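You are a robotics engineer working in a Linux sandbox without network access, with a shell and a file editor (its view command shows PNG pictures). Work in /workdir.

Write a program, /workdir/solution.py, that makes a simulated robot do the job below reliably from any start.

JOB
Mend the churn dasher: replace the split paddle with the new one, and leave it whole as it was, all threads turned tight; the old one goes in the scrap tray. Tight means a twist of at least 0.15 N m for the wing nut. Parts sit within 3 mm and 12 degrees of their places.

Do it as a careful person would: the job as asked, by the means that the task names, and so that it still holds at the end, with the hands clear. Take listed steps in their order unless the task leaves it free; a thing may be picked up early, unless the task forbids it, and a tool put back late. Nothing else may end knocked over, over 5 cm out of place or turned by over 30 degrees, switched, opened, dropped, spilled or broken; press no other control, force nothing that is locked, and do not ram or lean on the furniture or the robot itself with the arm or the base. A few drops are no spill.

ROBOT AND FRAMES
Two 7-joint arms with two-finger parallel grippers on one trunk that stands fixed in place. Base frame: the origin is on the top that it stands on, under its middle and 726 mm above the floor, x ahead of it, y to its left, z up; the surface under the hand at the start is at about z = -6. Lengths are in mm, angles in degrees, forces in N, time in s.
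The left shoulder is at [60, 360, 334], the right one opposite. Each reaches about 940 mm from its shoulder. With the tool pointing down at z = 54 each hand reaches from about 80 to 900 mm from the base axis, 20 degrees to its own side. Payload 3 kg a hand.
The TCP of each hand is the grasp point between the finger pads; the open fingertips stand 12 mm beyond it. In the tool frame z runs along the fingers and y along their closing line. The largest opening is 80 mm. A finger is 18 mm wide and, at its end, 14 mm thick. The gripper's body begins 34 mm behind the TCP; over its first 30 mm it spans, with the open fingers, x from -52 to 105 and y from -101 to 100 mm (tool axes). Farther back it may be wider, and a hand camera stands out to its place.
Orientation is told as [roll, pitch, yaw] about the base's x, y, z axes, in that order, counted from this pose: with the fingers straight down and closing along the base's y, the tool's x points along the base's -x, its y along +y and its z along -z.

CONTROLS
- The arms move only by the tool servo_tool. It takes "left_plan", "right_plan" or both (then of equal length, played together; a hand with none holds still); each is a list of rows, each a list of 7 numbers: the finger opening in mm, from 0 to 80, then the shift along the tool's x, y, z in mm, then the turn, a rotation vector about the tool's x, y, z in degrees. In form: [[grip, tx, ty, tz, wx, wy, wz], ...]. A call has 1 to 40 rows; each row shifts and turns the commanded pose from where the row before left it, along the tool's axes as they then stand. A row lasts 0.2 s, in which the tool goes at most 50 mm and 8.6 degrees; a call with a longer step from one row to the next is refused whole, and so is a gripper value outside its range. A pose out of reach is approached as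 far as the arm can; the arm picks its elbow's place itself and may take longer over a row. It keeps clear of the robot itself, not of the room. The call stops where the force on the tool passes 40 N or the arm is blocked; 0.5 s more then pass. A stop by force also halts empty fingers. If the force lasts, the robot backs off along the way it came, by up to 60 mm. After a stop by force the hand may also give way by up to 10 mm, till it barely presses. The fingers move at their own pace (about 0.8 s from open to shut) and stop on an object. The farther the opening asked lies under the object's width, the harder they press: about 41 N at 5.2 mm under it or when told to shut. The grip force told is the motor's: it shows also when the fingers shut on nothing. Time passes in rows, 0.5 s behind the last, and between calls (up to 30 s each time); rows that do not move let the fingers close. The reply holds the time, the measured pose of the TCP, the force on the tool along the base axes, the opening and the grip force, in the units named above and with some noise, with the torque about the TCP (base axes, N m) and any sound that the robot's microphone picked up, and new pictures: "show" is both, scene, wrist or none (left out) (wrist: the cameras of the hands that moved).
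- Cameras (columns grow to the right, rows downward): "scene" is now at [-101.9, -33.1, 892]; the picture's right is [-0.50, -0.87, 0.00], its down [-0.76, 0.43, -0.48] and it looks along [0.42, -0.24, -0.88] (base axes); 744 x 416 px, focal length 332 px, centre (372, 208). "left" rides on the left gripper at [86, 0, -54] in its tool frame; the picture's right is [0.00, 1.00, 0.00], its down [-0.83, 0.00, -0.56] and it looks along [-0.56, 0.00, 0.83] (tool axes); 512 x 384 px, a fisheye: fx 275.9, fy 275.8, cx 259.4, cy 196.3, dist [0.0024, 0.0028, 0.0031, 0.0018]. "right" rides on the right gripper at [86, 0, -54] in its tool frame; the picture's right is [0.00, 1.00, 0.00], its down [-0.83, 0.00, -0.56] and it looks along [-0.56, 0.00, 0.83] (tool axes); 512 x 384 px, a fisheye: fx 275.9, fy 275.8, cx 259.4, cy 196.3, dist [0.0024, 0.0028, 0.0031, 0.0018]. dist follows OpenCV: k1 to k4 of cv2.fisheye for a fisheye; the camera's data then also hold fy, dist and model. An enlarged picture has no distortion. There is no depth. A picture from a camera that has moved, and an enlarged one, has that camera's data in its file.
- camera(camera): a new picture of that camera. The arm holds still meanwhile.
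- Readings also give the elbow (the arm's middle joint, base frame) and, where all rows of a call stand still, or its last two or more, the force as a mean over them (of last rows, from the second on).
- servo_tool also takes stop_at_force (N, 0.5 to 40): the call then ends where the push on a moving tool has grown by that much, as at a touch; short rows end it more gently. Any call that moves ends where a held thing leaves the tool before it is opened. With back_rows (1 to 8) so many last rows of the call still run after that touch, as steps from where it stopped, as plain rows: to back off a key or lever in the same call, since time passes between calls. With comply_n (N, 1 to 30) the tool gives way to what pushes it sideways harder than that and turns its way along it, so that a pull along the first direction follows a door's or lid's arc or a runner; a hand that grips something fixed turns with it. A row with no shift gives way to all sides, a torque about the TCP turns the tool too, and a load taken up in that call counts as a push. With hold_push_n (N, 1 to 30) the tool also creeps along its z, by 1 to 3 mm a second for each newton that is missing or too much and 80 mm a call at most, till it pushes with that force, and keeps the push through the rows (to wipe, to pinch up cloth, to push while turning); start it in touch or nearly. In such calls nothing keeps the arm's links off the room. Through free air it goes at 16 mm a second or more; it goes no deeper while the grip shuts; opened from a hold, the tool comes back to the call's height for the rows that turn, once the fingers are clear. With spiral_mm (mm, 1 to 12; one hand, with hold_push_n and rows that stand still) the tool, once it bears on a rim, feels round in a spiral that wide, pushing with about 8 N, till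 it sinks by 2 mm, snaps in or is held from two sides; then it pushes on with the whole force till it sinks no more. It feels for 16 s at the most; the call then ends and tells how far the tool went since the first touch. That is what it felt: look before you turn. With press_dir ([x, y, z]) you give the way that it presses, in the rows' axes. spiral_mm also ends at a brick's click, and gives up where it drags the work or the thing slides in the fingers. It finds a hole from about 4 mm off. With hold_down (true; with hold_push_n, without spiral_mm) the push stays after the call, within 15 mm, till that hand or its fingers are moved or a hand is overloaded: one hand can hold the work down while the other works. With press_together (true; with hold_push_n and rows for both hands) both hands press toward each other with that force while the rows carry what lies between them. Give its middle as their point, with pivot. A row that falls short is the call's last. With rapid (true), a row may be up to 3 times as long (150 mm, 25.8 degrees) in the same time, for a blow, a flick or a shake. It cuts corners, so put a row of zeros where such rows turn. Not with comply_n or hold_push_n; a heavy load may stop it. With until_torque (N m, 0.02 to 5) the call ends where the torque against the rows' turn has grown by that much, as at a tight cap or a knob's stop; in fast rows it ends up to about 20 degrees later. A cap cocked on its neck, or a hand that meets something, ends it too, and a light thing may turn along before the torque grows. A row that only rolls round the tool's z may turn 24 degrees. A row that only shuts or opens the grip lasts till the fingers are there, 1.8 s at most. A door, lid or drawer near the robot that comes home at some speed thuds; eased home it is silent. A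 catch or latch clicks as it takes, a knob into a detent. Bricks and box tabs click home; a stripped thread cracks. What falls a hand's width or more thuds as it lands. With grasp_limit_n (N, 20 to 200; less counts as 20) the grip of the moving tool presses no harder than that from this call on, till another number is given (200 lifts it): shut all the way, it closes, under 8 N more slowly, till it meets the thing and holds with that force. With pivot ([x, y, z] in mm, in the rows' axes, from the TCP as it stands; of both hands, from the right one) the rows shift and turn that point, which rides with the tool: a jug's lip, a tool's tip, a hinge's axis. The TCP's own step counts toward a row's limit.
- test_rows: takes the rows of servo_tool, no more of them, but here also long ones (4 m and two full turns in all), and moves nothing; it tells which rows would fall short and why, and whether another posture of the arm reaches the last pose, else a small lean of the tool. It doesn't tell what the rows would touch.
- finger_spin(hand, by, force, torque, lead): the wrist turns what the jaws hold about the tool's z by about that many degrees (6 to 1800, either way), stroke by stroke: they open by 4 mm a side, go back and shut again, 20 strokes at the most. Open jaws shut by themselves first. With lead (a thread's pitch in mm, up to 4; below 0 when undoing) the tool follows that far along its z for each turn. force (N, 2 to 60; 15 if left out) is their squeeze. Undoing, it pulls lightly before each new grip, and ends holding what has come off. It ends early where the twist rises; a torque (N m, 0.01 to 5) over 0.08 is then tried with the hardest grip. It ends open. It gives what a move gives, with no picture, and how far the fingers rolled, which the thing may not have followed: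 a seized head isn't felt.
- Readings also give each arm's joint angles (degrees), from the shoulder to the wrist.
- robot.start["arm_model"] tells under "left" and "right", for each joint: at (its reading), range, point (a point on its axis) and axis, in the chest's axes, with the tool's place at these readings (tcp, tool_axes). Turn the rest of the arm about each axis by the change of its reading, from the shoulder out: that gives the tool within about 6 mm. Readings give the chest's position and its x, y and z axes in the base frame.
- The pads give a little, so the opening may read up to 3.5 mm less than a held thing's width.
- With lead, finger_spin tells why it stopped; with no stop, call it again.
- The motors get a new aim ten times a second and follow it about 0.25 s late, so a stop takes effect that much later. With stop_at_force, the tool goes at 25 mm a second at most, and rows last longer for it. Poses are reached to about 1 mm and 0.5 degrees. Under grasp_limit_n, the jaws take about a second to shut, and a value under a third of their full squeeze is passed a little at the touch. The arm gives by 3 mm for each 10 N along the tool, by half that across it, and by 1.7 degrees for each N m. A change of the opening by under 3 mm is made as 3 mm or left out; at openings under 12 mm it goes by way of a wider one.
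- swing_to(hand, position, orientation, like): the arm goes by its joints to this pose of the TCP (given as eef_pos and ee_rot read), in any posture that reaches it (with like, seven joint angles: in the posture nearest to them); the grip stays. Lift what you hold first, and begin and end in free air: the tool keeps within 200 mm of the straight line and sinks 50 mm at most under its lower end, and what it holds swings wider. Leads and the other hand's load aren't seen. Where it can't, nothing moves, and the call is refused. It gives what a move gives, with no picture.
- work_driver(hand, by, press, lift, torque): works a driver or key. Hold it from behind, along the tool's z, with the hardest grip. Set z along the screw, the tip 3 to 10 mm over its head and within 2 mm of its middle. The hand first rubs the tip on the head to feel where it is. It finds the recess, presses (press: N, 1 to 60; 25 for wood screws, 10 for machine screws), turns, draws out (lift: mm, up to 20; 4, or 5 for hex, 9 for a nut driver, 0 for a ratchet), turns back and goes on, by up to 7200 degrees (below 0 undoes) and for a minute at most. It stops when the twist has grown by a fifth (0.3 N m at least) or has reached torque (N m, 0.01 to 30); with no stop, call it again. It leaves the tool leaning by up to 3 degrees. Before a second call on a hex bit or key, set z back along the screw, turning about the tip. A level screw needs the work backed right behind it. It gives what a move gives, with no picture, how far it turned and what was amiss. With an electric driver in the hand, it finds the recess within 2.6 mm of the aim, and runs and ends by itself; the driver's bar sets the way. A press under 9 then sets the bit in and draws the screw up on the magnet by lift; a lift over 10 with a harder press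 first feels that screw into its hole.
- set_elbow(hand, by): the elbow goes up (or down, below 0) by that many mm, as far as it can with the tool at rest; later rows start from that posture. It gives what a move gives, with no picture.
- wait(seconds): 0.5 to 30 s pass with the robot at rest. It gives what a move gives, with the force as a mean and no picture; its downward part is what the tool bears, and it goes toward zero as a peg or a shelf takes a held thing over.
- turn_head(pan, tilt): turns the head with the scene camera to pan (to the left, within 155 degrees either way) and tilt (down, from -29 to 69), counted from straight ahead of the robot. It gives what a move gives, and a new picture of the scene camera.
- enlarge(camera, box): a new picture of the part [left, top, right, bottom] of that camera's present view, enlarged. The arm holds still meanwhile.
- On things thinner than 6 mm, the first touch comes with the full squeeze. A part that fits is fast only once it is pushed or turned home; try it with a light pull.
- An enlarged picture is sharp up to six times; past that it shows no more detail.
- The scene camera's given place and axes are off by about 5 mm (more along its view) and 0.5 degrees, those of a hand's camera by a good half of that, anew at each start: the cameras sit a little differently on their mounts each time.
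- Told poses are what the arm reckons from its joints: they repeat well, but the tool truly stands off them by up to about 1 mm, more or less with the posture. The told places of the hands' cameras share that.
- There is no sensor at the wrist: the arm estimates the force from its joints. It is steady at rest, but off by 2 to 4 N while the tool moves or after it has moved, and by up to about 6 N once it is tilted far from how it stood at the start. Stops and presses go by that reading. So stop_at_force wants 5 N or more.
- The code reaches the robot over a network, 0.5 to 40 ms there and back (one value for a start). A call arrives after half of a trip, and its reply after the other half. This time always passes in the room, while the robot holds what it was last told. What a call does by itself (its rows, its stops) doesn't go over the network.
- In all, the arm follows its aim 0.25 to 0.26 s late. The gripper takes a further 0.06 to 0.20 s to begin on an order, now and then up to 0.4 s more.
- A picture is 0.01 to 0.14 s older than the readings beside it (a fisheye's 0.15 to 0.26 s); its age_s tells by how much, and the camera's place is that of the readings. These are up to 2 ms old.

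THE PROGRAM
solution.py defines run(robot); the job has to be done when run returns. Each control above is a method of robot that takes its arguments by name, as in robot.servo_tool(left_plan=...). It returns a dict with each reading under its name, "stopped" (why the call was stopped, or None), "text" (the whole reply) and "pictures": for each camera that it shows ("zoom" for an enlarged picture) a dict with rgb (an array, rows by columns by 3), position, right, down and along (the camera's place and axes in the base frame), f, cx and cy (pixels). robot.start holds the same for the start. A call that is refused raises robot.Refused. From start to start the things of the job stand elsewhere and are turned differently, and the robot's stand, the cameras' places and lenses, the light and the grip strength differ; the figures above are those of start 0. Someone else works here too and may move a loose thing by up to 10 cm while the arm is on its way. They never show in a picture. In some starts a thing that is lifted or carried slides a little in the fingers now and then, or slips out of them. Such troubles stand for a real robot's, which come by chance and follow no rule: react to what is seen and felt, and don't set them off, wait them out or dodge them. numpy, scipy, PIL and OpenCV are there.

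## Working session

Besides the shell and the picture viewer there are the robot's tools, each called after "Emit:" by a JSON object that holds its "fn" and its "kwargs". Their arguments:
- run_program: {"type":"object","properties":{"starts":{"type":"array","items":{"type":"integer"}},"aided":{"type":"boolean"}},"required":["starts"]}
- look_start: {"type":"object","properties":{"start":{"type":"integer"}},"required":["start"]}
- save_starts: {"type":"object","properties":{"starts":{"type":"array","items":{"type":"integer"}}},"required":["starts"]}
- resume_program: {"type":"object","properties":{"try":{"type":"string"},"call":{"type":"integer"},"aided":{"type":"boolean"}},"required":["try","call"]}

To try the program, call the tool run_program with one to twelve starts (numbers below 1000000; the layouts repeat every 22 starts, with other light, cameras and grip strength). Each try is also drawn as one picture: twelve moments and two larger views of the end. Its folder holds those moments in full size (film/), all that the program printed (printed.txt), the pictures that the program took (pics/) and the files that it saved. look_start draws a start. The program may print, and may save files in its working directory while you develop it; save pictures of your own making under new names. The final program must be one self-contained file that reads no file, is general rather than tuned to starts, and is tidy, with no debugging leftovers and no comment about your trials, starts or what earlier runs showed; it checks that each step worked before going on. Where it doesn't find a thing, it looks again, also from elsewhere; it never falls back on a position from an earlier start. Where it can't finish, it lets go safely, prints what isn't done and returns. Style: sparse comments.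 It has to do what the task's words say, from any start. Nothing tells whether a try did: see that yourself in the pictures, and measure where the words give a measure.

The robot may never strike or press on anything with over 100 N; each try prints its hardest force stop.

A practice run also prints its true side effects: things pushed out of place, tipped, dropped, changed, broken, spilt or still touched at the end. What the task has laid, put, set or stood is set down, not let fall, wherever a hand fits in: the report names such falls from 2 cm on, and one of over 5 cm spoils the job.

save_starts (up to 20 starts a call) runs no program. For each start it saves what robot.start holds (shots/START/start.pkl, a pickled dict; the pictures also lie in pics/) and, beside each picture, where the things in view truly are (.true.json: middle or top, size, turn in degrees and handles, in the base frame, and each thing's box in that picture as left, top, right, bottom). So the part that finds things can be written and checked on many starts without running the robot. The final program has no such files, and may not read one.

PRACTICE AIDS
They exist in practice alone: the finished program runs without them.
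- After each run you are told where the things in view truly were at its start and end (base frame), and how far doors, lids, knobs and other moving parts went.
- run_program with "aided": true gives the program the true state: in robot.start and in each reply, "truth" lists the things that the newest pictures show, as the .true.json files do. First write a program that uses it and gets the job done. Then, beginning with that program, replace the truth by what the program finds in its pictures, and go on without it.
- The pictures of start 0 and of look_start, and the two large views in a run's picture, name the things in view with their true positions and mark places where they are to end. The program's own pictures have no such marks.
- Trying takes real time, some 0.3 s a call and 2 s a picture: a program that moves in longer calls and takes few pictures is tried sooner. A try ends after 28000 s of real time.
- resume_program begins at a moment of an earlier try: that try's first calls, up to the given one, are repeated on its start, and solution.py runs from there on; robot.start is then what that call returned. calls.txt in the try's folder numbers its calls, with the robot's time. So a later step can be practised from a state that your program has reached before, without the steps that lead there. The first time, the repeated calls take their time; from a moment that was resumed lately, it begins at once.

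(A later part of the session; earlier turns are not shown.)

```bash
cd /workdir && cat src/90_job.py
```

```text
class Mender:
    """Works through the job, choosing each step from the state of the bench."""

    def __init__(self, robot):
        self.bench = Bench(robot)
        self.arm, self.fumbles, self.shrugs = self.bench.arms[0], 0, None
        self.tight = self.checked = False

    def left_to_do(self):
        bench = self.bench
        jobs = ["put the split paddle in the scrap tray"] * (not bench.scrapped())
        jobs += [f"fit the {part.name}" for part in bench.whole if part not in bench.stack]
        return jobs + ["tighten the wing nut"] * (not self.tight) + ["check the dasher"] * (not self.checked)

    def work(self):
        bench, setbacks = self.bench, 0
        for arm in bench.arms:
            for q in ((arm.q + arm.rest) / 2, arm.rest):
                arm.swing(q, bench.space(arm, resting=False))
        bench.survey()
        while self.left_to_do():
            try:
                self.step()
            except Setback as setback:
                setbacks += 1
                if setbacks > 25:
                    raise Trouble(setback) from None
                self.recover(setback)

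    def recover(self, setback):
        print(f"Trying again: {setback}.")
        log("SETBACK", setback)
        if setback.missing:
            with suppress(Setback):
                self.look_on_shaft(setback.missing)
        self.bench.shun(self.arm)
        self.fumbles += 1
        if self.fumbles % 3 == 0 and self.shrugs:
            self.bench.choose_rests(next(self.shrugs))

    def locate(self):
        bench = self.bench
        for yaws in (range(0, 360, 30), [0], [90], [180], [270]):
            if self.look_at(apply(bench.stand.pose, 140 * Z), 260, yaws):
                if bench.locate(self.arm, 0) or bench.locate(self.arm, 120):
                    return
        raise Trouble("the hand cameras do not find the dasher")

    def prepare(self):
        """Measures the dasher closely, and finds the rests that leave most room for work on it."""
        bench, costs = self.bench, {}
        rough = bench.stand.pose[:3, 3]
        self.locate()
        bench.realign(bench.stand.pose[:3, 3] - rough)
        for shrug in range(-30, 31, 5):
            bench.choose_rests(shrug)
            costs[shrug] = Planner(bench, bench.nut).at_nut().cost + abs(shrug) / 30
        self.shrugs = cycle(sorted(costs, key=costs.get)[:3])
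        bench.choose_rests(next(self.shrugs))

    def step(self):
        bench, held = self.bench, self.arm.load
        lost = [thing for thing in bench.things if thing.pose is None and thing is not held]
        stripped = bench.stack == bench.whole[:len(bench.stack)]
        if not self.shrugs:
            self.prepare()
        elif not bench.located:
            self.locate()
        elif lost:
            self.find(lost[0])
        elif held is bench.old or not (held or bench.scrapped() or bench.stack[1:] and not stripped):
            self.scrap()
        elif not stripped or held and (held is not bench.whole[len(bench.stack)] or self.fumbles > 1):
            self.set_aside(held or bench.stack[-1])
        elif bench.stack != bench.whole:
            self.put_on(bench.whole[len(bench.stack)])
        elif not self.tight:
            self.work_nut(-1, self.do_up)
        else:
            self.check()

    def swing(self, arm, goal):
        """Takes the arm to the posture; the way is planned anew whenever the arm has strayed from it."""
        space = self.bench.space(arm, resting=False)
        extra = finger_balls(arm.width) + (load_balls(arm.load, arm.held) if arm.load else [])
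        for _ in range(6):
            for q in Route(space, arm.q, goal, extra).postures():
                arm.swing(q, space)
                log("swing", arm.name, q, np.abs(arm.q - q).max(), arm.stray(q), arm.q)
                if arm.stray(q) > 20:
                    break
            if np.allclose(q, goal) and arm.stray(goal) < 45:
                return
        raise Setback(f"the {arm.name} arm does not keep to its way")

    def rest(self, *but):
        for arm in self.bench.arms:
            if arm not in but and np.abs(arm.q - arm.rest).max() > 12:
                self.swing(arm, arm.rest)

    def travel(self, arm, goal):
        self.rest(arm)
        self.arm, arm.goal = arm, goal
        if not arm.calibrated and not arm.load:
            arm.calibrate()
        self.swing(arm, goal)

    def look_at(self, point, span, yaws, leans=(-15, 0)):
        plan = Planner(self.bench, None).vantage(point, span, yaws, leans)
        if plan.pick is not None:
            self.travel(plan.arm, plan.pick)
        return plan.pick is not None

    @contextmanager
    def reaching(self, opening):
        """However the work below ends, the hand rises to its present height, opened unless it holds a part."""
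        height = self.arm.T[2, 3]
        try:
            yield
        finally:
            self.rise(height, opening)

    def rise(self, height, opening):
        arm = self.arm
        if not arm.load and arm.opening != opening:
            arm.grip(opening)
        top = shifted(arm.T, max(height - arm.T[2, 3], 0) * Z)
        try:
            if all(arm.feel(top, force=12) for _ in range(3)):
                if arm.load:
                    arm.lose("is stuck")
                raise Trouble(f"the {arm.name} hand is caught")
        except Setback as setback:
            if setback.missing:
                self.rise(height, opening)
            raise

    def shaft_views(self):
        """The arm as it stands, then an arm that looks at the shaft from one side and from the other."""
        yield self.arm
        for yaws in (range(0, 180, 30), range(180, 360, 30)):
            if self.look_at(self.bench.tip(), 180, yaws):
                yield self.arm

    def look_on_shaft(self, part):
        """A part that was let go or lost over the shaft counts as fitted if it is seen on its seat."""
        bench = self.bench
        if norm(self.arm.T[:2, 3] - bench.tip()[:2]) < 60:
            for arm in self.shaft_views():
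                if bench.sight_nut(arm) if part is bench.nut else bench.sight_seated(arm, part):
                    bench.stack.append(part)
                    return

    def leads(self, thing):
        """Places to search for a lost thing, the likeliest first."""
        bench, last = self.bench, thing.last * (1, 1, 0)
        if bench.spot(thing, self.arm, self.arm.view(), last):
            yield thing.centre()
        yield last
        for pan in PANS:
            self.rest()
            if bench.spot(thing, bench.head, bench.face(pan), last):
                yield thing.centre()
        for reach, yaw in product((120, 350), range(0, 360, 60)):
            yield last + turn(Z, yaw) @ X * reach

    def find(self, thing):
        """A thing counts as found once two looks from different places agree."""
        for point in self.leads(thing):
            for span in (230, 180):
                thing.pose = None
                with suppress(Setback):
                    if self.look_at(point, span + thing.size, range(0, 360, 30), (0, 20)):
                        self.bench.spot(thing, self.arm, self.arm.view(), point)
                if thing.pose is None:
                    break
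                if norm((thing.centre() - point)[:2]) < 20:
                    self.bench.workplace.append(point)
                    return
                point = thing.centre()
        raise Trouble(f"the {thing.name} is nowhere to be seen")

    def fetch(self, part, targets):
        """Gets the part into a hand and carries it to over one of the targets, by way of the table if need be."""
        for _ in range(8):
            if self.arm.load is not part and part.pose is None:
                self.find(part)
            planner = Planner(self.bench, part)
            plan = planner.toward(targets) or planner.make_room()
            log("plan", plan.part.name, plan.cost, plan.arm.name, plan.grasp.T[:3, 3], plan.grasp.T[2, 2], plan.target[:3, 3])
            if self.arm.load is not part:
                self.pick(plan)
            self.travel(plan.arm, plan.place)
            if any(plan.target is target for _, target in targets):
                return plan
            self.put_down(plan)
        raise Trouble(f"no hand gets a good hold of the {part.name}")

    def way_in(self, part, pose, grip, opening):
        """The tool's way to the part's pose as it has just been measured, once it proves to be free."""
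        way = self.bench.way_in(part, pose, grip)[1:]
        self.bench.space(self.arm, part).confirm(way, opening)
        return way

    def pick(self, plan):
        bench, arm, grasp, part = self.bench, plan.arm, plan.grasp, plan.part
        part.pose = plan.source
        self.travel(arm, plan.pick)
        arm.grip(grasp.opening)
        with self.reaching(grasp.opening):
            for reach in (12, 4):
                if part in bench.stack:
                    bench.sight_shaft(arm)
                elif not bench.sight(arm, part, reach):
                    raise Setback(f"the {part.name} is not where it was")
                way = self.way_in(part, part.pose, grasp.take, grasp.opening)
                arm.move(way[0])
            arm.feel(shifted(way[-1], 6 * Z))
            arm.feel(shifted(way[-1], -2.5 * Z * (part.pose[2, 2] < 0.5)), 1.5, 6)
            self.close(way[-1], grasp, part)
            arm.hold(part, grasp)
            self.fumbles = 0
            if part in bench.stack:
                bench.stack.remove(part)

    def close(self, T, grasp, part):
        arm = self.arm
        if norm(arm.T[:3, 3] - T[:3, 3] + Z) < (3.5 if grasp.neat else 5.5):
            arm.grip(0)
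        log('gripped', arm.width, arm.T[:3, 3] - T[:3, 3])
        if not (grasp.width - 3.5 if grasp.neat else 3) < arm.width < grasp.width + 2.5:
            raise Setback(f"the fingers missed the {part.name}")

    def unspun(self, target):
        """The target, turned about the upright to how the held part points now."""
        spin = rotvec((self.arm.T @ self.arm.held)[:3, :3] @ target[:3, :3].T)[2]
        return frame(target[:3, 3], turn(Z, spin) @ target[:3, :3])

    def lower(self, T, leeway):
        """Lowers the held part until it bears on something; true if that is within leeway of the tool pose T."""
        arm = self.arm
        for _ in range(3):
            if arm.T[2, 3] > T[2, 3] + leeway + 5 and arm.feel(shifted(T, (leeway + 2) * Z)):
                log("bumped", arm.T[:3, 3] - T[:3, 3], arm.force)
                continue
            touched = arm.feel(shifted(T, -(leeway + 4) * Z), 1.2, 6)
            log("lowered", touched, arm.T[:3, 3] - T[:3, 3], arm.force)
            if arm.T[2, 3] < T[2, 3] + 1.5:
                return touched or arm.T[2, 3] > T[2, 3] - leeway
        return arm.T[2, 3] < T[2, 3] + leeway

    def put_down(self, plan):
        bench, arm, part = self.bench, self.arm, self.arm.load
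        leeway = 4 if bench.inspect(arm) else 12
        T = self.way_in(part, self.unspun(plan.target), inverse(arm.held), plan.grasp.opening)[-1]
        with self.reaching(plan.grasp.opening):
            arm.move(shifted(T, 55 * Z))
            if not self.lower(T, leeway + 3 * self.fumbles):
                if part is bench.old:
                    bench.tray.lose(bench.tray.pose)
                raise Setback(f"the {part.name} found no footing")
            arm.load, part.pose = None, arm.T @ arm.held
        if abs(part.pose[2, :3]).max() < 0.98:
            part.lose(part.pose)
        else:
            bench.sight(arm, part, 4)

    def set_aside(self, part):
        if part is self.bench.nut and part in self.bench.stack:
            self.work_nut(1, self.undo)
        self.put_down(self.fetch(part, self.bench.parking(part)))

    def scrap(self):
        bench, tray = self.bench, self.bench.tray
        plan, expected = self.fetch(bench.old, bench.in_tray(bench.old)), tray.pose
        if not bench.sight(self.arm, tray, 25):
            raise Setback("the scrap tray is not where it was")
        self.put_down(plan._replace(target=tray.pose @ inverse(expected) @ plan.target))

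    def put_on(self, part):
        bench = self.bench
        plan = self.fetch(part, [(0, bench.stand.pose @ part.seat @ spin) for spin in part.turns])
        arm, seat = self.arm, inverse(bench.stand.pose) @ plan.target
        if part is bench.nut:
            arm.roll(90)
        with self.reaching(plan.grasp.opening):
            bench.sight_shaft(arm)
            if not bench.inspect(arm):
                raise Setback(f"the {part.name} has shifted in the fingers")
            target = bench.stand.pose @ seat if len(part.turns) == 2 else self.unspun(bench.stand.pose @ seat)
            T = self.way_in(part, target, inverse(arm.held), plan.grasp.opening)[-1]
            over = TIP - seat[2, 3]
            arm.move(shifted(T, (over + 10) * Z))
            for height in (5, 3, 2):
                arm.move(shifted(T, (over + height) * Z))
                log("hover", arm.T[:3, 3] - T[:3, 3] - over * Z)
            arm.feel(shifted(T, (over - 7) * Z), 1.0, 6)
            depth = over - (arm.T[2, 3] - T[2, 3])
            log("entered", depth, arm.T[:3, 3] - T[:3, 3], arm.force)
            if depth < 1.5:
                raise Setback(f"the {part.name} missed the shaft")
            if part is bench.nut:
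                self.start_thread()
            elif not self.lower(T, 3):
                raise Setback(f"the {part.name} did not go down to its seat")
            arm.load = None
            if part is bench.upper:
                arm.wind(bench.tip(), DRAG)
        self.look_on_shaft(part)
        if part not in bench.stack:
            raise Setback(f"the {part.name} is not on its seat")

    def comes_off(self):
        """Pulls lightly at the nut in the fingers; if the thread holds it, the pull is taken back."""
        arm, start = self.arm, self.arm.T
        arm.rows([(0, 0, -1.75, 0, 0, 0)] * 2)
        log("pull", arm.T[2, 3] - start[2, 3], arm.force)
        if arm.T[2, 3] - start[2, 3] > 0.8 and not arm.feel(shifted(start, 9 * Z), 1.0, 6):
            return True
        arm.rows([(0, 0, 3, 0, 0, 0)])
        return False

    def start_thread(self):
        arm, nut = self.arm, self.bench.nut
        arm.load = None
        arm.wind(self.bench.tip(), -180, until_torque=0.6)
        log("wound", arm.force, arm.moment)
        if self.comes_off():
            arm.load = nut
            raise Setback("the wing nut did not catch the thread")

    def work_nut(self, way, stroke):
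        """Turns the nut by half turns, up the thread (way 1) or down (-1), until a stroke reports success."""
        bench, nut = self.bench, self.bench.nut
        _, arm, grasp, source, posture, *_ = Planner(bench, nut).at_nut()
        if posture is None:
            raise Trouble("no hand can turn the wing nut")
        self.travel(arm, posture)
        if not bench.sight_nut(arm):
            bench.stack.remove(nut)
            raise Setback("the wing nut is not to be seen on the shaft", nut)
        rise = np.clip(bench.rise(nut), 0, 7)
        angle = wrap(heading(nut.pose[:3, 0]) - heading(source[:3, 0]), 180)
        with self.reaching(grasp.opening):
            for _ in range(24):
                T = frame(apply(bench.stand.pose @ nut.seat, rise * Z), turn(Z, angle) @ source[:3, :3]) @ grasp.T
                arm.grip(grasp.opening)
                arm.roll(angle - wrap(heading(arm.T[:3, 0]) - heading(source[:3, 0])))
                for _ in range(3):
                    if norm(arm.T[:3, 3] - T[:3, 3]) > 1:
                        arm.feel(T)
                log("at nut", rise, arm.T[:3, 3] - T[:3, 3])
                self.close(T, grasp, nut)
                if stroke(90 * way - angle, rise):
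                    return
                rise, angle = np.clip(rise + PITCH * (90 * way - angle) / 360, 0, 7), -90 * way
            raise Setback("the wing nut turns without end")

    def undo(self, angle, rise):
        arm, nut = self.arm, self.bench.nut
        if arm.roll(angle, until_torque=2.5):
            raise Setback("the wing nut does not give")
        if rise > 3.5 and self.comes_off():
            arm.hold(nut, nut.grasps[0])
            self.bench.stack.remove(nut)
        return arm.load is nut

    def do_up(self, angle, rise):
        """A stroke that stops is proved by two short pushes: the twist is the torque that goes as the fingers open."""
        arm, end = self.arm, heading(self.arm.T[:3, 0]) + angle
        while arm.roll(angle, 23.0 if rise > 2 else 10.0, until_torque=4 * TIGHT):
            angle = wrap(end - heading(arm.T[:3, 0]) + 90) - 80
            log("stop", arm.moment[2], angle)
            if angle > 2:
                break
            loaded = []
            for _ in range(2):
                arm.roll(-5)
                loaded.append(arm.moment[2])
            arm.grip(30)
            twist = np.mean(loaded) - arm.twist()
            log("twist", np.mean(loaded), twist)
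            self.tight = twist > 2 * TIGHT
            if self.tight:
                break
            arm.grip(0)
        return self.tight

    def check(self):
        """A nut that has bound above its seat is taken off again."""
        bench, nut = self.bench, self.bench.nut
        for arm in self.shaft_views():
            nut.pose = bench.stand.pose @ nut.seat
            if bench.sight_nut(arm) and bench.rise(nut) < 2.5:
                log("final rise", bench.rise(nut))
                self.checked = True
                return
        self.tight, nut.pose = False, bench.stand.pose @ nut.seat
        self.set_aside(nut)
        raise Setback("the wing nut did not go down to its seat")

    def withdraw(self):
        """Sets down whatever is still held, and takes the hands clear."""
        arm, mishaps = self.arm, (Setback, Trouble, self.bench.robot.Refused)
        for _ in range(3):
            with suppress(*mishaps):
                if arm.load:
                    self.set_aside(arm.load)
        with suppress(*mishaps):
            if arm.load:
                with self.reaching(arm.width + 20):
                    arm.feel(shifted(arm.T, (self.bench.table - arm.T[2, 3]) * Z))
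                    arm.load = None
        with suppress(*mishaps):
            self.rest()


def run(robot):
    mender = Mender(robot)
    try:
        mender.work()
    except Exception as trouble:
        log("TROUBLE", trouble, __import__("traceback").format_exc())
        print(f"Stopped: {trouble}. Not done: {', '.join(mender.left_to_do())}.")
    else:
        print("The dasher is mended and the split paddle is in the scrap tray.")
    mender.withdraw()
```

```bash
cd /workdir && cat src/80_plan.py src/35_spot.py src/30_shapes.py; cat dev/util.py
```

```text
Plan = namedtuple("Plan", "cost arm grasp source pick part target place", defaults=[None] * 7)


class Planner:
    """Chooses the arm, the grasp and the postures for taking a part from where it is to a target."""

    def __init__(self, bench, part):
        self.bench, self.part, self.known = bench, part, {}
        self.spaces = {arm: bench.space(arm, part) for arm in bench.arms}

    def cheapest(self, arm, poses, opening, q):
        key = arm, poses[0].tobytes(), len(poses)
            self.known[key] = self.spaces[arm].postures(poses, opening)
        postures, costs = self.known[key]
        costs = costs + np.abs(postures - q) @ SWEEP / 500
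        for bad in arm.shunned[-8:]:
            alike = np.abs(postures - bad) < 25
            costs = costs + 1.5 * alike[:, :6].all(1) + alike.all(1)
        return (costs.min(), postures[costs.argmin()]) if len(costs) else (np.inf, None)

    def reach(self, arm, pose, grasp, q, taking=False):
        poses = self.bench.way_in(self.part, pose, grasp.take if taking else grasp.T)
        if self.bench.on_shaft(pose):
            if not grasp.neat or taking and grasp.take is not grasp.T:
                return np.inf, None
            poses += [moved(poses[-1], pose[:3, 3], np.r_[0, 0, 0, yaw * Z]) for yaw in self.part.sweeps]
        return self.cheapest(arm, poses, grasp.opening, q)

    def picks(self, rough=False):
        for arm in self.bench.arms:
            if arm.load is self.part:
                return [Plan(0, arm, arm.grasp._replace(T=inverse(arm.held)), None, arm.q, self.part)]
        holds, flips = (self.part.pinches(), [np.eye(4)]) if rough else (self.part.grasps, self.part.flips)
        plans = []
        for arm, other in zip(self.bench.arms, self.bench.arms[::-1]):
            change = 1.5 * (np.abs(other.q - other.rest).max() > 25)
            for grasp, flip in product(holds, flips):
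                cost, q = self.reach(arm, self.part.pose @ flip, grasp, arm.q, True)
                if q is not None:
                    plans.append(Plan(cost + grasp.cost + change, arm, grasp, self.part.pose @ flip, q, self.part))
        return sorted(plans, key=lambda plan: plan.cost)

    def direct(self, picks, targets, useful=lambda target: True):
        """The cheapest way to one of the priced targets with a single grasp, or None."""
        options = []
        for pick in picks:
            closing = pick.arm.kin.frames(pick.pick)[-1][0, :3, 1]
            options += [(pick.cost + price + 0.4 * norm(target[:3, :3] @ pick.grasp.T[:3, 1] - closing), pick, target)
                        for price, target in targets]
        best, patience = Plan(np.inf), 40
        for bound, pick, target in sorted(options, key=lambda option: option[0])[:4000]:
            patience -= best.cost < bound + 5
            if bound + 1 > best.cost or not patience:
                break
            cost, q = self.reach(pick.arm, target, pick.grasp, pick.pick) if useful(target) else (np.inf, None)
            if bound + cost < best.cost:
                cost += 2 * (not Route(self.spaces[pick.arm], pick.pick, q, finger_balls(30)).plain())
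                best = min(best, pick._replace(cost=bound + cost, target=target, place=q), key=lambda plan: plan.cost)
        return best if best.arm else None

    def relay(self, picks, R, takers):
        """A way to a place on the table, with the axes R, at which one of the takers can go on."""
        def useful(pose):
            return any(self.reach(arm, pose @ flip, grasp, arm.q, True)[0] + min(grasp.cost, 2) < 6
                       for arm, grasp in takers for flip in self.part.flips)

        return self.direct(picks, self.bench.parking(self.part, R), useful) if takers else None

    def toward(self, targets):
        """A way to a target; else to a place for a change of grasp, to its feet, or at least to more room."""
        part, picks = self.part, self.picks()
        plan = self.direct(picks, targets)
        takers = list(product(self.bench.arms, part.grasps))
        if plan is None or plan.cost > max(14, picks[0].cost + 7):
            for limit in (8,) if plan else (8, 99):
                finishers = [(arm, grasp) for arm, grasp in takers
                             if any(self.reach(arm, target, grasp, arm.q)[0] < limit for _, target in targets[:60])]
                relay = self.relay(picks, np.eye(3), finishers)
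                if relay and (plan is None or relay.cost + 4 < plan.cost):
                    return relay
            if not finishers:
                return plan
        if plan is None and picks and picks[0].grasp.T[2, 2] > -0.6:
            plan = self.direct(picks, self.bench.parking(part, aim(0, 45) @ picks[0].grasp.T[:3, :3].T))
        if plan is None and part.pose is not None:
            plan = self.relay(self.picks(rough=True)[:6], part.pose[:3, :3], takers)
        return plan

    def make_room(self):
        """A way to take the nearest loose part from beside this one."""
        bench, part = self.bench, self.part
        loose = [other for other in bench.whole if other not in (part, *bench.stack) and other.pose is not None]
        gaps = {other: norm(other.centre() - part.centre()) for other in loose if part.pose is not None}
        for other in sorted(gaps, key=gaps.get):
            bench.keep_clear(part.centre(), 200)
            plan = gaps[other] < 200 and Planner(bench, other).toward(bench.parking(other))
            if plan:
                return plan
        if part.pose is not None and part not in bench.stack:
            part.lose(part.pose)
        raise Setback(f"no hand can bring the {part.name} to its place")

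    def at_nut(self):
        """The arm, its posture and the middle of the half turn in which it works the nut."""
        grasp, plans = self.part.grasps[0], []
        for arm, spin in product(self.bench.arms, self.part.turns):
            cost, q = self.reach(arm, self.part.pose @ spin, grasp, arm.q)
            plans.append(Plan(cost, arm, grasp, self.part.pose @ spin, q))
        return min(plans, key=lambda plan: plan.cost)

    def vantage(self, point, span, yaws, leans):
        """An arm and a posture in which its camera looks at the point from span mm away."""
        plans = []
        for arm, yaw, lean in product([arm for arm in self.bench.arms if arm.load] or self.bench.arms, yaws, leans):
            R = aim(yaw, lean)
            cost, q = self.cheapest(arm, [frame(point - R @ apply(arm.mount, span * Z), R)], 80, arm.q)
            plans.append(Plan(cost, arm, pick=q))
        return min(plans, key=lambda plan: plan.cost)


def lattice(xs, ys, z):
    return [(x, y, z) for x in xs for y in ys]


class Overview:
    """A whole picture, with each pixel's colour taken relative to the table's."""

    def __init__(self, view, table, solids, balls, near):
        self.view, self.table, self.near = view, table, near
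        self.grid = np.dstack(np.meshgrid(*map(np.arange, view.size)))
        self.ground = view.on_level(self.grid, table)[..., :2]
        self.free = ~self.covered(solids, balls)
        far = norm(self.ground - near)[self.free]
        colours = np.log(cv2.GaussianBlur(view.rgb, (0, 0), 0.7) + 4)
        red, green, blue = np.moveaxis(colours - np.median(colours[self.free][far <= np.quantile(far, 0.3)], 0), 2, 0)
        self.light, self.pale, self.green = green, blue - red, green - red

    def covered(self, solids, balls):
        rays = self.view.rays(self.grid[2::4, 2::4]).astype(np.float32)
        hit, depth = np.zeros(rays.shape[:2], bool), np.full(rays.shape[:2], 25.0)
        for _ in range(40):
            gap = distance(self.view.eye + rays * depth[..., None], solids)
            hit |= gap < 2 + depth / 100
            depth += np.clip(gap, 4, 300)
        for centre, radius in balls:
            span = norm(centre - self.view.eye)
            if span > radius + 20:
                hit |= rays @ (centre - self.view.eye) > np.sqrt(span**2 - (1.15 * radius) ** 2)
        return cv2.resize(np.uint8(hit), self.view.size, interpolation=cv2.INTER_NEAREST) > 0

    def match(self, evidence, on, off):
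        """The pose on the table that best puts the marks on onto the evidence and the marks off beside it."""
        spots = self.ground[(evidence > 0) & self.free & (norm(self.ground) < 1200)]
        if len(spots) < 50:
            return None, 0.0
        marks = np.vstack([on, off])
        weights = np.r_[np.full(len(on), 0.5 / len(on)), np.full(len(off), -0.5 / len(off))]
        evidence = cv2.GaussianBlur(np.float32(np.clip(evidence, -1, 1) * self.free), (0, 0), 1.5)
        rng, scale = np.random.default_rng(0), np.array([marks[:, 0].max(), marks[:, 0].max(), 1.5])
        trials = np.c_[rng.choice(spots, 30000), rng.uniform(0, 7, 30000)] + rng.normal(0, scale / 2, (30000, 3))
        for spread in (0.15, 0.1, 0.06, 0.03, 0.015, 0.01):
            flat = (marks[:, 0] + 1j * marks[:, 1]) * np.exp(1j * trials[:, 2:]) + trials[:, :1] + 1j * trials[:, 1:2]
            pixels = self.view.pixels(np.dstack([flat.real, flat.imag, 0 * flat.real + marks[:, 2] + self.table]))
            worth = (self.view.sample(pixels, evidence) * self.view.inside(pixels)) @ weights
            best = trials[np.argsort(-worth)[:int(1000 * spread)]]
            trials = np.vstack([best, np.resize(best, (4000, 3)) + rng.normal(0, spread * scale, (4000, 3))])
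        return frame((*best[0, :2], self.table), turn(Z, np.degrees(best[0, 2]))), worth.max()

    def tray(self):
        xs, ys = np.linspace(-70, 70, 6), np.linspace(-46, 46, 5)
        return self.match(5 * (self.pale - 0.65), lattice(xs, ys, 33),
                          lattice(xs, (-68, 68), 33) + lattice((-93, 93), ys, 33))

    def leaflet(self):
        paper = ndimage.minimum_filter(self.light + np.minimum(self.pale, 0.4), 3)
        gutters = lattice((-195, -105, 0, 105, 195), (20, 110, 240), 0) + lattice((40, 110, 180), (285,), 0)
        drawings = lattice((-150, -50, 50, 150), (200,), 0) + lattice((50, 150), (55, 70), 0)
        around = lattice(np.linspace(-190, 190, 5), (-15,), 0) + lattice((-228, 228), (10, 60, 120, 180), 0)
        return self.match(3 * (paper - 0.4), apply(BOARD, gutters), apply(BOARD, drawings + around))

    def wall_votes(self):
        """Points on the table's level, and whether each shows the wall's colour."""
        keep = (self.free & (norm(self.ground) < 1100))[::5, ::5]
        return self.ground[::5, ::5][keep], ((self.green > 0.09) & (self.green > 0.58 * self.pale))[::5, ::5][keep]

    def bare(self):
        groove = ndimage.black_tophat(self.light, 7) > 0.16
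        return self.free & (abs(self.light) < 0.6) & (abs(self.pale) < 0.2) & (abs(self.green) < 0.09) & ~groove

    def specks(self, strength, size):
        """The middles of patches, about size mm across, that stand out by their strength; the clearest first."""
        span = size * self.view.f[0] / (self.view.eye[2] - self.table)
        standing = ndimage.white_tophat(np.maximum(strength, 0), int(50 * span / size))
        standing, found = standing * self.free * (norm(self.ground) < 1350), []
        for floor in (0.8, 1.3):
            weight = np.clip(standing - floor, 0, 2)
            labels, _ = ndimage.label((ndimage.distance_transform_edt(weight == 0) < span / 6) & weight.any())
            for label, box in enumerate(ndimage.find_objects(labels), 1):
                patch = weight[box] * (labels[box] == label)
                middle = self.grid[box][patch > 0].mean(0)
                if 0.3 < max(patch.shape) / span < 2.6 and all(norm(middle - other) > span / 4 for _, other in found):
                    far = norm(self.view.on_level(middle, self.table)[:2] - self.near)
                    found.append((min(patch.sum(), span**2 / 10) / (1 + (far / 350) ** 2), middle))
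        return [middle for _, middle in sorted(found, key=lambda speck: -speck[0])]

    def wood(self):
        return np.minimum(self.light / 0.35, 1 + self.green / 0.03) - np.maximum(self.pale - 0.08, 0) / 0.08

    def dark(self):
        return -self.light / 0.35

    def white(self):
        return np.minimum(self.light / 0.3, self.pale / 0.13)

    def brass(self):
        return -self.pale / 0.18

    def steel(self):
        return np.maximum(abs(self.light - ndimage.uniform_filter(self.light, 31)) / 0.2, self.pale / 0.1)


def wall_solids(points, votes):
    """The half of the room that lies beyond the wall, if one is in view."""
    best, solids = 150, []
    for yaw in range(0, 360, 2):
        depth = points @ turn(Z, yaw)[:2, 0]
        order = np.argsort(-depth)
        tally = np.cumsum(np.where(votes[order], 1, -1)) * (depth[order] > 100)
        if tally.max() > best:
            best, start = tally.max(), depth[order][tally.argmax()] + 5
            solids = [block((start, 3000), (-3000, 3000), (-800, 2000), frame(R=turn(Z, yaw)))]
    return solids
def finger_shape(opening):
    shape = Shape(spacing=0.8)
    outlines = [((8.7, 9.35, -5), (8.7, 9.35, 7)), ((8.7, 14.25, -5), (8.7, 14.2, 7)),
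                ((6.5, 1, 11.45), (6.5, 12, 11.75)), ((-8.7, 0.5, -5.3), (-8.7, 7, -5.45)),
                ((-8, -0.4, -5.7), (-3, -0.4, -5.7)), ((-8, 7.95, -5.7), (8, 7.95, -5.7)),
                ((9, 17.6, -9), (10, 23.95, -20))]
    for side in (1, -1):
        for outline in outlines:
            shape.path(*[(x, side * (opening / 2 + y), z) for x, y, z in outline])
    return shape.join(Shape(spacing=3).path((17.4, -24, -35), (17.4, 24, -35)))


def hand_solids(opening):
    solids = [block((-19, 19), (-102, 102), (-95, -34))]
    for side in (1, -1):
        for x, y, z in ((9.5, (0.2, 15), (-7, 12.5)), (10, (7, 21), (-17, -5)), (11, (10, 26), (-35, -15))):
            solids.append(block((-x, x), side * (opening / 2 + np.array(y)), z))
    return solids


def paddle_shape():
    shape = Shape([block((-46, 46), (-4, 4), (0, 36)), block((-9.9, 9.9), (-9.9, 9.9), (0, 36))], 2.0)
    quarter = [(0, 9.9), (9.9, 9.9), (9.9, 4), (46, 4), (46, 0)]
    for sx in (1, -1):
        for sy in (1, -1):
            for z in (0, 36):
                shape.path(*[(sx * x, sy * y, z) for x, y in quarter])
                shape.join(Shape(spacing=1).path((0, sy * 4.45, z), (sx * 4.45, sy * 4.45, z), (sx * 4.45, 0, z)))
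                shape.join(Shape(spacing=1).path((sx * 46, 0, z), (sx * 46, sy * 4, z)))
            for x, y in quarter[1::2]:
                shape.path((sx * x, sy * y, 0), (sx * x, sy * y, 36))
            shape.circle(5, 4, frame((sx * 29, 0, 18), turn(X, 90 * sy)))
    return shape


def ring_shape(radius, bore, height, bevel=0.6):
    shape = Shape([drum(radius - bevel, (0, height)), drum(radius, (bevel, height - bevel))])
    for face, edge in ((0, bevel), (height, height - bevel)):
        shape.circle(radius, edge).circle(radius - bevel, face).circle(bore + bevel, face)
    return shape.barrel(radius, bevel, height - bevel)


def nut_shape():
    shape = ring_shape(8.0, 3.35, 12)
    for sx in (1, -1):
        for y in (1.5, -1.5):
            for line in (((8.3, 3.3), (18.3, 9.8)), ((14.8, 19.1), (7.6, 12.4))):
                shape.path(*[(sx * x, y, z) for x, z in line])
        shape.path((sx * 19.1, 0, 11.5), (sx * 19.1, 0, 17.5))
        shape.solids.append(block((-7, 6.5), (-1.5, 1.5), (-3.4, 3.4), frame((sx * 12, 0, 11.3), turn(Y, -39 * sx))))
    return shape


def tip_shape():
    shape = Shape([drum(2.8, (161, TIP - 1.7)), drum(2, (161, TIP))], 0.5)
    return shape.circle(2, TIP).circle(3, TIP - 1.7).barrel(2.85, 165, TIP - 2)


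def shaft_shape():
    shape = Shape([block((-4, 4), (-4, 4), (80, 161.4))]).join(tip_shape())
    for x in (4, -4):
        for y in (4, -4):
            shape.join(Shape(spacing=3).path((x, y, 82), (x, y, 161)))
    return shape


def stand_shape():
    shape = Shape([block((-86, 86), (-50, 50), (0, 13)), block((-108, 108), (-16, 16), (0, 13)), drum(56, (0, 69)),
                   block((0, 137), (-24, 24), (10, 54)), drum(11, (69, 80))], 5.0)
    return shape.circle(55, 70).circle(52.5, 70).join(shaft_shape())


def tray_shape():
    shape = Shape([block((-80, 80), (-55, 55), (0, 4))], 4.0)
    for side in (1, -1):
        for x, y in ((80, 55), (77, 52)):
            shape.path((side * x, -42, 35), (side * x, 42, 35)).path((-67, side * y, 35), (67, side * y, 35))
        shape.solids += [block((side * 77, side * 80), (-55, 55), (0, 35)),
                         block((-80, 80), (side * 52, side * 55), (0, 35))]
    return shape


BOARD = frame((0, -95, 0), turn(X, 61))
LEAFLET = [block((-225, 225), (-10, 315), (-25, 15), BOARD), block((-225, 225), (-95, 110), (0, 15)),
           block((-225, 225), (30, 110), (0, 240))]
import json,pickle,glob,os,sys,time
import numpy as np,cv2
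sys.path.insert(0,'/workdir')
from mont import mont
def load(f):
    c=json.load(open(f.replace('.png','.json')))
    c={k:(np.array(v) if isinstance(v,list) else v) for k,v in c.items()}
    c['rgb']=cv2.imread(f)[...,::-1].copy(); return c
def start(i): return pickle.load(open(f'/workdir/shots/{i}/start.pkl','rb'))
def truth(i):
    t=json.load(open(f'/workdir/shots/{i}/pics/000_scene.true.json'))['things']
    d={o['name']:o for o in t}; d['new']=t[0]; return d
def src(g):
    for f in sorted(glob.glob('/workdir/src/*.py')): exec(compile(open(f).read(),f,'exec'),g)
np.set_printoptions(suppress=True,linewidth=200)
def overlay(g,view,items,im=None):
    im=np.uint8(view.rgb[...,::-1]).copy() if im is None else im
    for it in items:
        shape,T=it[:2]
        p,_=shape.seen(view,T,it[2] if len(it)>2 else ())
        for u in view.pixels(g['apply'](T,p)): cv2.circle(im,tuple(int(round(x*8)) for x in u),7,(0,0,255),-1,cv2.LINE_AA,3)
    return im
def resid(g,view,shape,T,blockers=(),width=3):
    p,t=shape.seen(view,T,blockers); px=view.pixels(g['apply'](T,p)); n=g['unit'](view.pixels(g['apply'](T,p+.1*t))-px)[:,::-1]*(1,-1)
    _,c,e=g['edge_profiles'](view,px,n,3*width,.5); tr=c*np.exp(-.5*(e/width)**2)
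    return p,px,n,tr.max(1),e[np.arange(len(p)),tr.argmax(1)]
def log(*a): print(*[np.round(x,2) if isinstance(x,(float,np.floating,np.ndarray)) else x for x in a])

def state(run,n,g):
    class U(pickle.Unpickler):
        def persistent_load(self,name): return eval(name,g)
    return U(open('/workdir/runs/%s/state%s.pkl'%(run,n),'rb')).load()
def fits(run,g):
    out=[]; P=dict(zip([int(l.split()[0]) for l in open('/workdir/runs/%s/calls.txt'%run) if 'enlarge' in l],sorted(glob.glob('/workdir/runs/%s/pics/*zoom.png'%run),key=lambda p:int(os.path.basename(p).split('_')[0]))))
    with open('/workdir/runs/%s/fits.pkl'%run,'rb') as f:
        while 1:
            try: d=pickle.load(f)
            except EOFError: return out
            s=g['Shape'](); s.__dict__=d['shape']; d['shape']=s; d['png']=P.get(d['n']); out.append(d)
def fview(d,g):
    v=g['View'](load(d['png'])); v.T=d['cam']; return v
```

```bash
cd /workdir && cat src/00_head.py src/50_arm.py src/60_room.py
```

```text
"""Mend the churn dasher: strip the shaft, scrap the split paddle, rebuild with the new one."""
import warnings
from collections import namedtuple
from contextlib import contextmanager, suppress
from itertools import cycle, product

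import cv2
import numpy as np
from scipy import ndimage
from scipy.spatial.transform import Rotation

X, Y, Z = np.eye(3)
DOWN = np.diag([-1.0, 1.0, -1.0])
REST = (24, -15, 0, 50, 0, 110, 0)  # joint angles that lift an arm out of the head camera's way
TIP = 182.5  # height of the shaft's tip over the table
PITCH = 1.0
GRIP = 30
TIGHT = 0.15
DRAG = 4  # degrees that the nut takes the upper paddle along as it comes tight
GOOD_FIT = 0.4
PANS = (0, 60, -60, 140, -140)


class Trouble(Exception):
    """The job cannot be finished."""


class Setback(Exception):
    """A step went wrong and can be tried again after a fresh look."""

    def __init__(self, reason, missing=None):
        super().__init__(reason)
        self.missing = missing


def turn(axis, degrees):
    return Rotation.from_rotvec(np.radians(degrees) * np.asarray(axis, float)).as_matrix()


def frame(p=(0, 0, 0), R=np.eye(3)):
    T = np.eye(4)
    T[:3, :3], T[:3, 3] = R, p
    return T


def inverse(T):
    return frame(-T[:3, :3].T @ T[:3, 3], T[:3, :3].T)


def apply(T, points):
    return np.asarray(points, float) @ T[:3, :3].T + T[:3, 3]


def shifted(T, by):
    return frame(T[:3, 3] + by, T[:3, :3])


def rotvec(R):
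    return Rotation.from_matrix(R).as_rotvec(degrees=True)


def heading(v):
    return np.degrees(np.arctan2(v[1], v[0]))


def wrap(angle, period=360):
    return (angle + period / 2) % period - period / 2


def unit(v):
    return v / np.maximum(np.linalg.norm(v, axis=-1, keepdims=True), 1e-9)


def norm(v):
    return np.linalg.norm(v, axis=-1)


def aim(yaw, lean):
    """Tool axes with the camera toward the heading yaw, and the fingers leaning that way."""
    return turn(Z, yaw + 180) @ turn(Y, lean) @ DOWN




def row(step):
    return (*step[:3, 3], *rotvec(step[:3, :3]))


class Camera:
    def __init__(self, robot, name):
        self.robot, self.name, self.fix = robot, name, np.eye(4)
        self.lens = View(robot.start["pictures"][name])

    def view(self):
        return View(self.robot.camera(camera=self.name)["pictures"][self.name], self.fix)

    def zoom(self, points, border):
        """An enlarged picture of the points, with so many mm around them."""
        pixels = self.lens.pixels(points)
        pad = border * self.lens.f[0] / norm(np.mean(points, 0) - self.lens.eye)
        side = min(np.ptp(pixels, axis=0).max() + 2 * pad, self.lens.size[1])
        corner = np.clip((pixels.min(0) + pixels.max(0) - side) / 2, 0, self.lens.size - side)
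        box = [int(v) for v in (*corner, *(corner + side))]
        return View(self.robot.enlarge(camera=self.name, box=box)["pictures"]["zoom"], self.fix)


class Arm(Camera):
    """One arm with its gripper and hand camera. A held part is load, at the pose held in the tool's frame."""

    def __init__(self, robot, name):
        super().__init__(robot, name)
        self.kin = Kinematics(robot.start, name)
        self.mount = inverse(self.told_pose(robot.start)) @ self.lens.T
        self.rest, self.opening, self.load, self.held, self.calibrated = np.array(REST, float), 80, None, None, False
        self.read(robot.start)
        self.grasp, self.goal, self.shunned = None, self.q, []

    def told_pose(self, reply):
        R = Rotation.from_euler("xyz", reply[self.name + "_ee_rot"], degrees=True).as_matrix()
        return frame(reply[self.name + "_eef_pos"], R @ DOWN)

    def read(self, reply):
        """Takes over the readings and tells why the call stopped, if it did."""
        self.T = self.told_pose(reply)
        self.lens.T = self.T @ self.mount
        self.q, self.force, self.moment, self.width = (
            np.array(reply[f"{self.name}_{key}"]) for key in ("joint angles", "force", "moment", "grip_width"))
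        if self.load and (self.width < 3 or "left the tool" in reply["text"]):
            self.lose("slipped out of the fingers")
        if "out of reach" in reply["text"]:
            raise Setback(f"the {self.name} arm fell short")
        return reply["stopped"]

    def rows(self, steps, **options):
        plan = [[float(v) for v in (self.opening, *step)] for step in steps]
        for first in range(0, len(plan), 40):
            stopped = self.read(self.robot.servo_tool(**{self.name + "_plan": plan[first:first + 40]}, **options))
            if stopped:
                return stopped

    def go(self, T, pace=25.0, **options):
        """Moves straight to the pose T, by pace mm a row."""
        step = inverse(self.T) @ T
        shift, twist = step[:3, 3], rotvec(step[:3, :3])
        count = int(max(norm(shift) / pace, norm(twist) / 6)) + 1
        return self.rows([(*(turn(twist, -i / count) @ shift / count), *(twist / count)) for i in range(count)],
                         **options)

    def expect(self, T, stopped):
        if stopped or norm(self.T[:3, 3] - T[:3, 3]) > 25:
            raise Setback(f"the {self.name} arm was stopped on its way")

    def move(self, T):
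        self.expect(T, self.go(T))

    def feel(self, T, pace=5.0, force=9):
        """Moves toward the pose T; true if something touched first."""
        return bool(self.go(T, pace, stop_at_force=force))

    def roll(self, angle, pace=23.0, **options):
        """Rolls the tool, which points down, anticlockwise as seen from above."""
        count = int(abs(angle) / pace) + 1
        return self.rows([(0, 0, 0, 0, 0, -angle / count)] * count, **options)

    def wind(self, pivot, angle, **options):
        """Turns the tool about an upright thread through the pivot."""
        count = int(abs(angle) / 8) + 1
        step = inverse(self.T) @ moved(self.T, pivot, np.r_[PITCH / 360 * Z, Z] * angle / count)
        return self.rows([row(step)] * count, **options)

    def grip(self, opening, force=GRIP):
        self.opening = opening
        self.rows([np.zeros(6)], grasp_limit_n=force)

    def hold(self, part, grasp):
        self.load, self.grasp, self.held, part.pose = part, grasp, inverse(grasp.T), None

    def lose(self, how):
        part, self.load = self.load, None
        part.lose(self.T)
        raise Setback(f"the {part.name} {how}", part)

    def swing(self, q, space):
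        """Goes to the posture q by the joints or, where that is refused, along the same line by the tool."""
        poses = self.kin.frames(np.linspace(self.q, q, int(np.abs(q - self.q).sum() / 3) + 2))[-1]
        with warnings.catch_warnings(action="ignore"):
            angles = Rotation.from_matrix(poses[-1, :3, :3] @ DOWN).as_euler("xyz", degrees=True)
        try:
            stopped = self.read(self.robot.swing_to(hand=self.name, position=poses[-1, :3, 3].tolist(),
                                                    orientation=angles.tolist(), like=q.tolist()))
        except self.robot.Refused:
            space.confirm(poses, self.width)
            stopped = self.rows([row(inverse(a) @ b) for a, b in zip(poses, poses[1:])])
        self.expect(poses[-1], stopped)

    def stray(self, q):
        """How far the arm's links are from where the posture q has them."""
        return norm(np.diff(self.kin.balls([self.q, q])[0], axis=0)).max()

    def settle(self):
        self.read(self.robot.wait(seconds=0.5))

    def twist(self):
        """The torque on the tool about the upright, as the mean of several readings."""
        return np.mean([self.robot.wait(seconds=0.5)[self.name + "_moment"][2] for _ in range(5)])

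    def view(self):
        self.settle()
        return super().view()

    def zoom(self, points, border):
        self.settle()
        return super().zoom(points, border)

    def calibrate(self):
        """Finds where the hand camera truly sits from its picture of the fingers."""
        self.grip(50)
        fingers = finger_shape(50)
        view = self.zoom(apply(self.T, fingers.points), 6)
        fingers = finger_shape(self.width)
        seen, score = fit(view, fingers, self.T, freedom(8 * np.eye(3), [unit(self.T[:3, 3] - view.eye)]))
        log("calibrate", self.name, score, seen[:3, 3] - self.T[:3, 3])
        if score > 0.55:
            self.fix, self.calibrated = inverse(view.T) @ self.T @ inverse(seen) @ view.T, True

    def blockers(self):
        load = placed(self.held, self.load.shape.solids) if self.load else []
        return placed(self.T, hand_solids(self.width) + load)


ROBOT_SOLIDS = [
    drum(53, (-10, 50)), drum(36, (0, 92)), block((-95, 74), (-26, 26), (90, 108)),
    drum(22, (100, 125), frame(-65 * X)), drum(25, (0, 800), frame((-2, 0, 100), turn(Y, -11.2))),
    *[block((-100, 167), (y - 114, y + 114), (-10, 147)) for y in (360, -360)],
]
HEAD = block((-230, -70), (-80, 80), (820, 960))
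WORK_MARGINS = np.array([0, 10, 25, 25, 18, 10, 10])
TRAVEL_MARGINS = np.array([0, 12, 35, 35, 30, 28, 22])
STEEP = 52  # with the upper arm leaning more than this, a swing keeps less well to its way
SWEEP = np.array([3, 3, 3, 2, 2, 1, 1])  # how much room a turn of each joint takes


def finger_balls(opening):
    tips = [(x, y, z, 4.5) for x in (4.5, -4.5) for y in (4.5, 10) for z in (7.5, -1)]
    return [(x, side * (opening / 2 + y), z, r) for side in (1, -1)
            for x, y, z, r in tips + [(0, 14, -12, 10), (0, 18, -26, 12)]]


def load_balls(part, held):
    return [(*point, 2) for point in apply(held, part.shape.points[::12])]


def ball_gaps(centres, radii, others, other_radii):
    """For each ball of each posture, the gap to the nearest of the other balls."""
    squares = norm(centres)[..., None] ** 2 - 2 * centres @ others.swapaxes(-1, -2) + norm(others)[..., None, :] ** 2
    return (np.sqrt(np.maximum(squares, 0)) - other_radii).min(-1) - radii


def squeeze_cost(room):
    """The price of having so little room beyond a margin, or of cutting into it."""
    return 20 / (np.maximum(room, 0) + 10) + (room < 0) * (3 - room / 3)


class Space:
    """What one arm has to keep clear of, and the ways that it can take."""

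    def __init__(self, arm, solids, outskirts, other_balls):
        self.arm, self.kin, self.solids = arm, arm.kin, [*solids, *ROBOT_SOLIDS, HEAD]
        self.outskirts, self.other_balls = outskirts, other_balls

    def gaps(self, centres, radii, berth=0):
        return np.minimum(distance(centres, self.solids) - radii, ball_gaps(centres, radii + berth, *self.other_balls))

    def clearance(self, q, extra=(), last_link=6):
        """The gap around each ball of each posture, and the balls' links."""
        centres, radii, links = self.kin.balls(q, extra)
        keep = (links > 0) & (links <= last_link)
        gaps, hand = np.zeros(centres.shape[:2]), keep & (links >= 5)
        gaps[:, keep] = self.gaps(centres[:, keep], radii[keep])
        gaps[:, hand] = np.minimum(gaps[:, hand], distance(centres[:, hand], self.outskirts) - radii[hand])
        for inner, outer in ((links == 0, links == 4), (links <= 1, hand)):
            own = ball_gaps(centres[:, outer], radii[outer], centres[:, inner], radii[inner])
            gaps[:, outer] = np.minimum(gaps[:, outer], own)
        return gaps[:, keep], links[keep]

    def room(self, q, last_link=5):
        gaps, links = self.clearance(q, (), last_link)
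        return (gaps - WORK_MARGINS[links] - 99 * (gaps < 0)).min(1)

    def hand_cost(self, poses, opening, leeway):
        """The price of having the hand at these poses, or None if it does not fit."""
        balls = np.array([*self.kin.covers[-1], *finger_balls(opening)])
        gaps = self.gaps(np.array([apply(T, balls[:, :3]) for T in poses]), balls[:, 3], 13).min(0) + leeway
        body, fingers = (part.min() for part in np.split(gaps, [len(LINK_BALLS[-1])]))
        return squeeze_cost(2.2 * (body - 3)) if body > -1.5 and fingers > 0.5 else None

    def postures(self, poses, opening, first=None, leeway=0):
        """The postures at the first pose from which the arm can follow the others, with their costs."""
        base = self.hand_cost(poses, opening, leeway)
        if base is None:
            return np.zeros((0, 7)), np.zeros(0)
        q = first = self.kin.postures(poses[0]) if first is None else first
        cost = np.zeros(len(q))
        for T in poses:
            if len(q):
                before, (q, miss) = q, self.kin.follow(q, T)
                room, slack = self.room(q) + 2 * leeway, self.kin.slack(q)
                good = (miss < 1) & (room > -16)
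                strain = squeeze_cost(room) + 24 / (slack + 3) + (np.abs(q - before)[:, :6].max(1) / 25) ** 2
                first, q, cost = first[good], q[good], np.maximum(cost, base + strain)[good]
        return first, cost + 3 * ~self.kin.easy(first) + np.maximum(-first[:, 1] - STEEP, 0) / 12

    def confirm(self, poses, opening):
        """Makes sure that the arm, as it stands now, can follow the poses."""
        if not len(self.postures(poses, opening, self.arm.q[None], 2.5)[0]):
            raise Setback(f"the {self.arm.name} arm has no room to go on from here")


def stops(a, b):
    """Postures on the swing from a to b, near enough for the arm to keep to it: nearer with the upper arm far down."""
    pace = 45 if max(abs(a[1]), abs(b[1])) < STEEP else 18
    return np.linspace(a, b, int(np.abs(b - a)[:6].max() / pace) + 2)[1:]


class Route:
    """A way between two postures in straight, clear swings. Near its ends it may be as tight as they are."""

    def __init__(self, space, start, goal, extra):
        self.space, self.kin, self.ends, self.extra = space, space.kin, np.array([start, goal]), extra
        at_ends, links = space.clearance(self.ends, extra)
        self.least, self.margins = np.minimum(at_ends * 0.6, at_ends - 1), TRAVEL_MARGINS[links]

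    def free_share(self, a, b):
        q = np.linspace(a, b, int(np.abs(b - a).max() / 1.5) + 2)
        away = np.abs(q[:, None] - self.ends).max(2, keepdims=True)
        needed = np.minimum(self.margins, (self.least + np.maximum(away - 8, 0)).min(1))
        free = len(q)
        for stride in (7, 1):
            some = slice(0, free + 1, stride)
            blocked = (self.space.clearance(q[some], self.extra)[0] < needed[some]).any(1)
            if blocked.any():
                free = blocked.argmax() * stride
        return free / len(q)

    def clear(self, a, b):
        return self.free_share(a, b) == 1

    def plain(self):
        """The straight swing, or one between the lifted ends, if that is clear."""
        if self.clear(*self.ends):
            return list(self.ends)
        tools = self.kin.frames(self.ends)[-1]
        for top in tools[:, 2, 3].max() + np.array([0, 50, 120, 220]):
            vias = [self.kin.follow(q, shifted(T, (top - T[2, 3]) * Z))[0][0] for q, T in zip(self.ends, tools)]
            path = [self.ends[0], *vias, self.ends[1]]
            if self.kin.easy(np.array(vias)).all() and all(map(self.clear, path, path[1:])):
                return path

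    def explore(self):
        """Grows a tree of swings from each end until the two meet."""
        def grow(tree, toward):
            branch = min(tree, key=lambda branch: np.abs(branch[-1] - toward) @ SWEEP)
            share = self.free_share(branch[-1], toward)
            step = (toward - branch[-1]) * (1 if share == 1 else 0.7 * share)
            if share == 1 or np.abs(step).max() > 6:
                tree.append(branch + [branch[-1] + step])
            return share == 1

        rng = np.random.default_rng(len(self.space.arm.shunned))
        trees = [[[q]] for q in self.ends]
        for attempt in range(900):
            one, other = trees[attempt % 2], trees[1 - attempt % 2]
            q = rng.normal(one[rng.integers(len(one))][-1], min(20 + attempt / 5, 50))
            q = np.clip(q, self.kin.low + SPARE, self.kin.high - SPARE)
            if self.kin.frames(q)[-1][0, 2, 3] > 200:
                grow(one, q)
                if grow(other, one[-1][-1]):
                    return trees[0][-1] + trees[1][-1][-2::-1]
            self.margins = self.margins * 0.9993
        raise Setback(f"the {self.space.arm.name} arm finds no clear way")

    def postures(self):
        path = self.plain() or self.explore()
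        for _ in range(4):
            points = [a + share * (b - a) for a, b in zip(path, path[1:]) for share in (0, 0.4, 0.7)] + path[-1:]
            here, path = len(points) - 1, points[-1:]
            while here:
                here = next((i for i in range(here) if self.clear(points[here], points[i])), here - 1)
                path.append(points[here])
        return [q for a, b in zip(path, path[1:]) for q in stops(a, b)]
```

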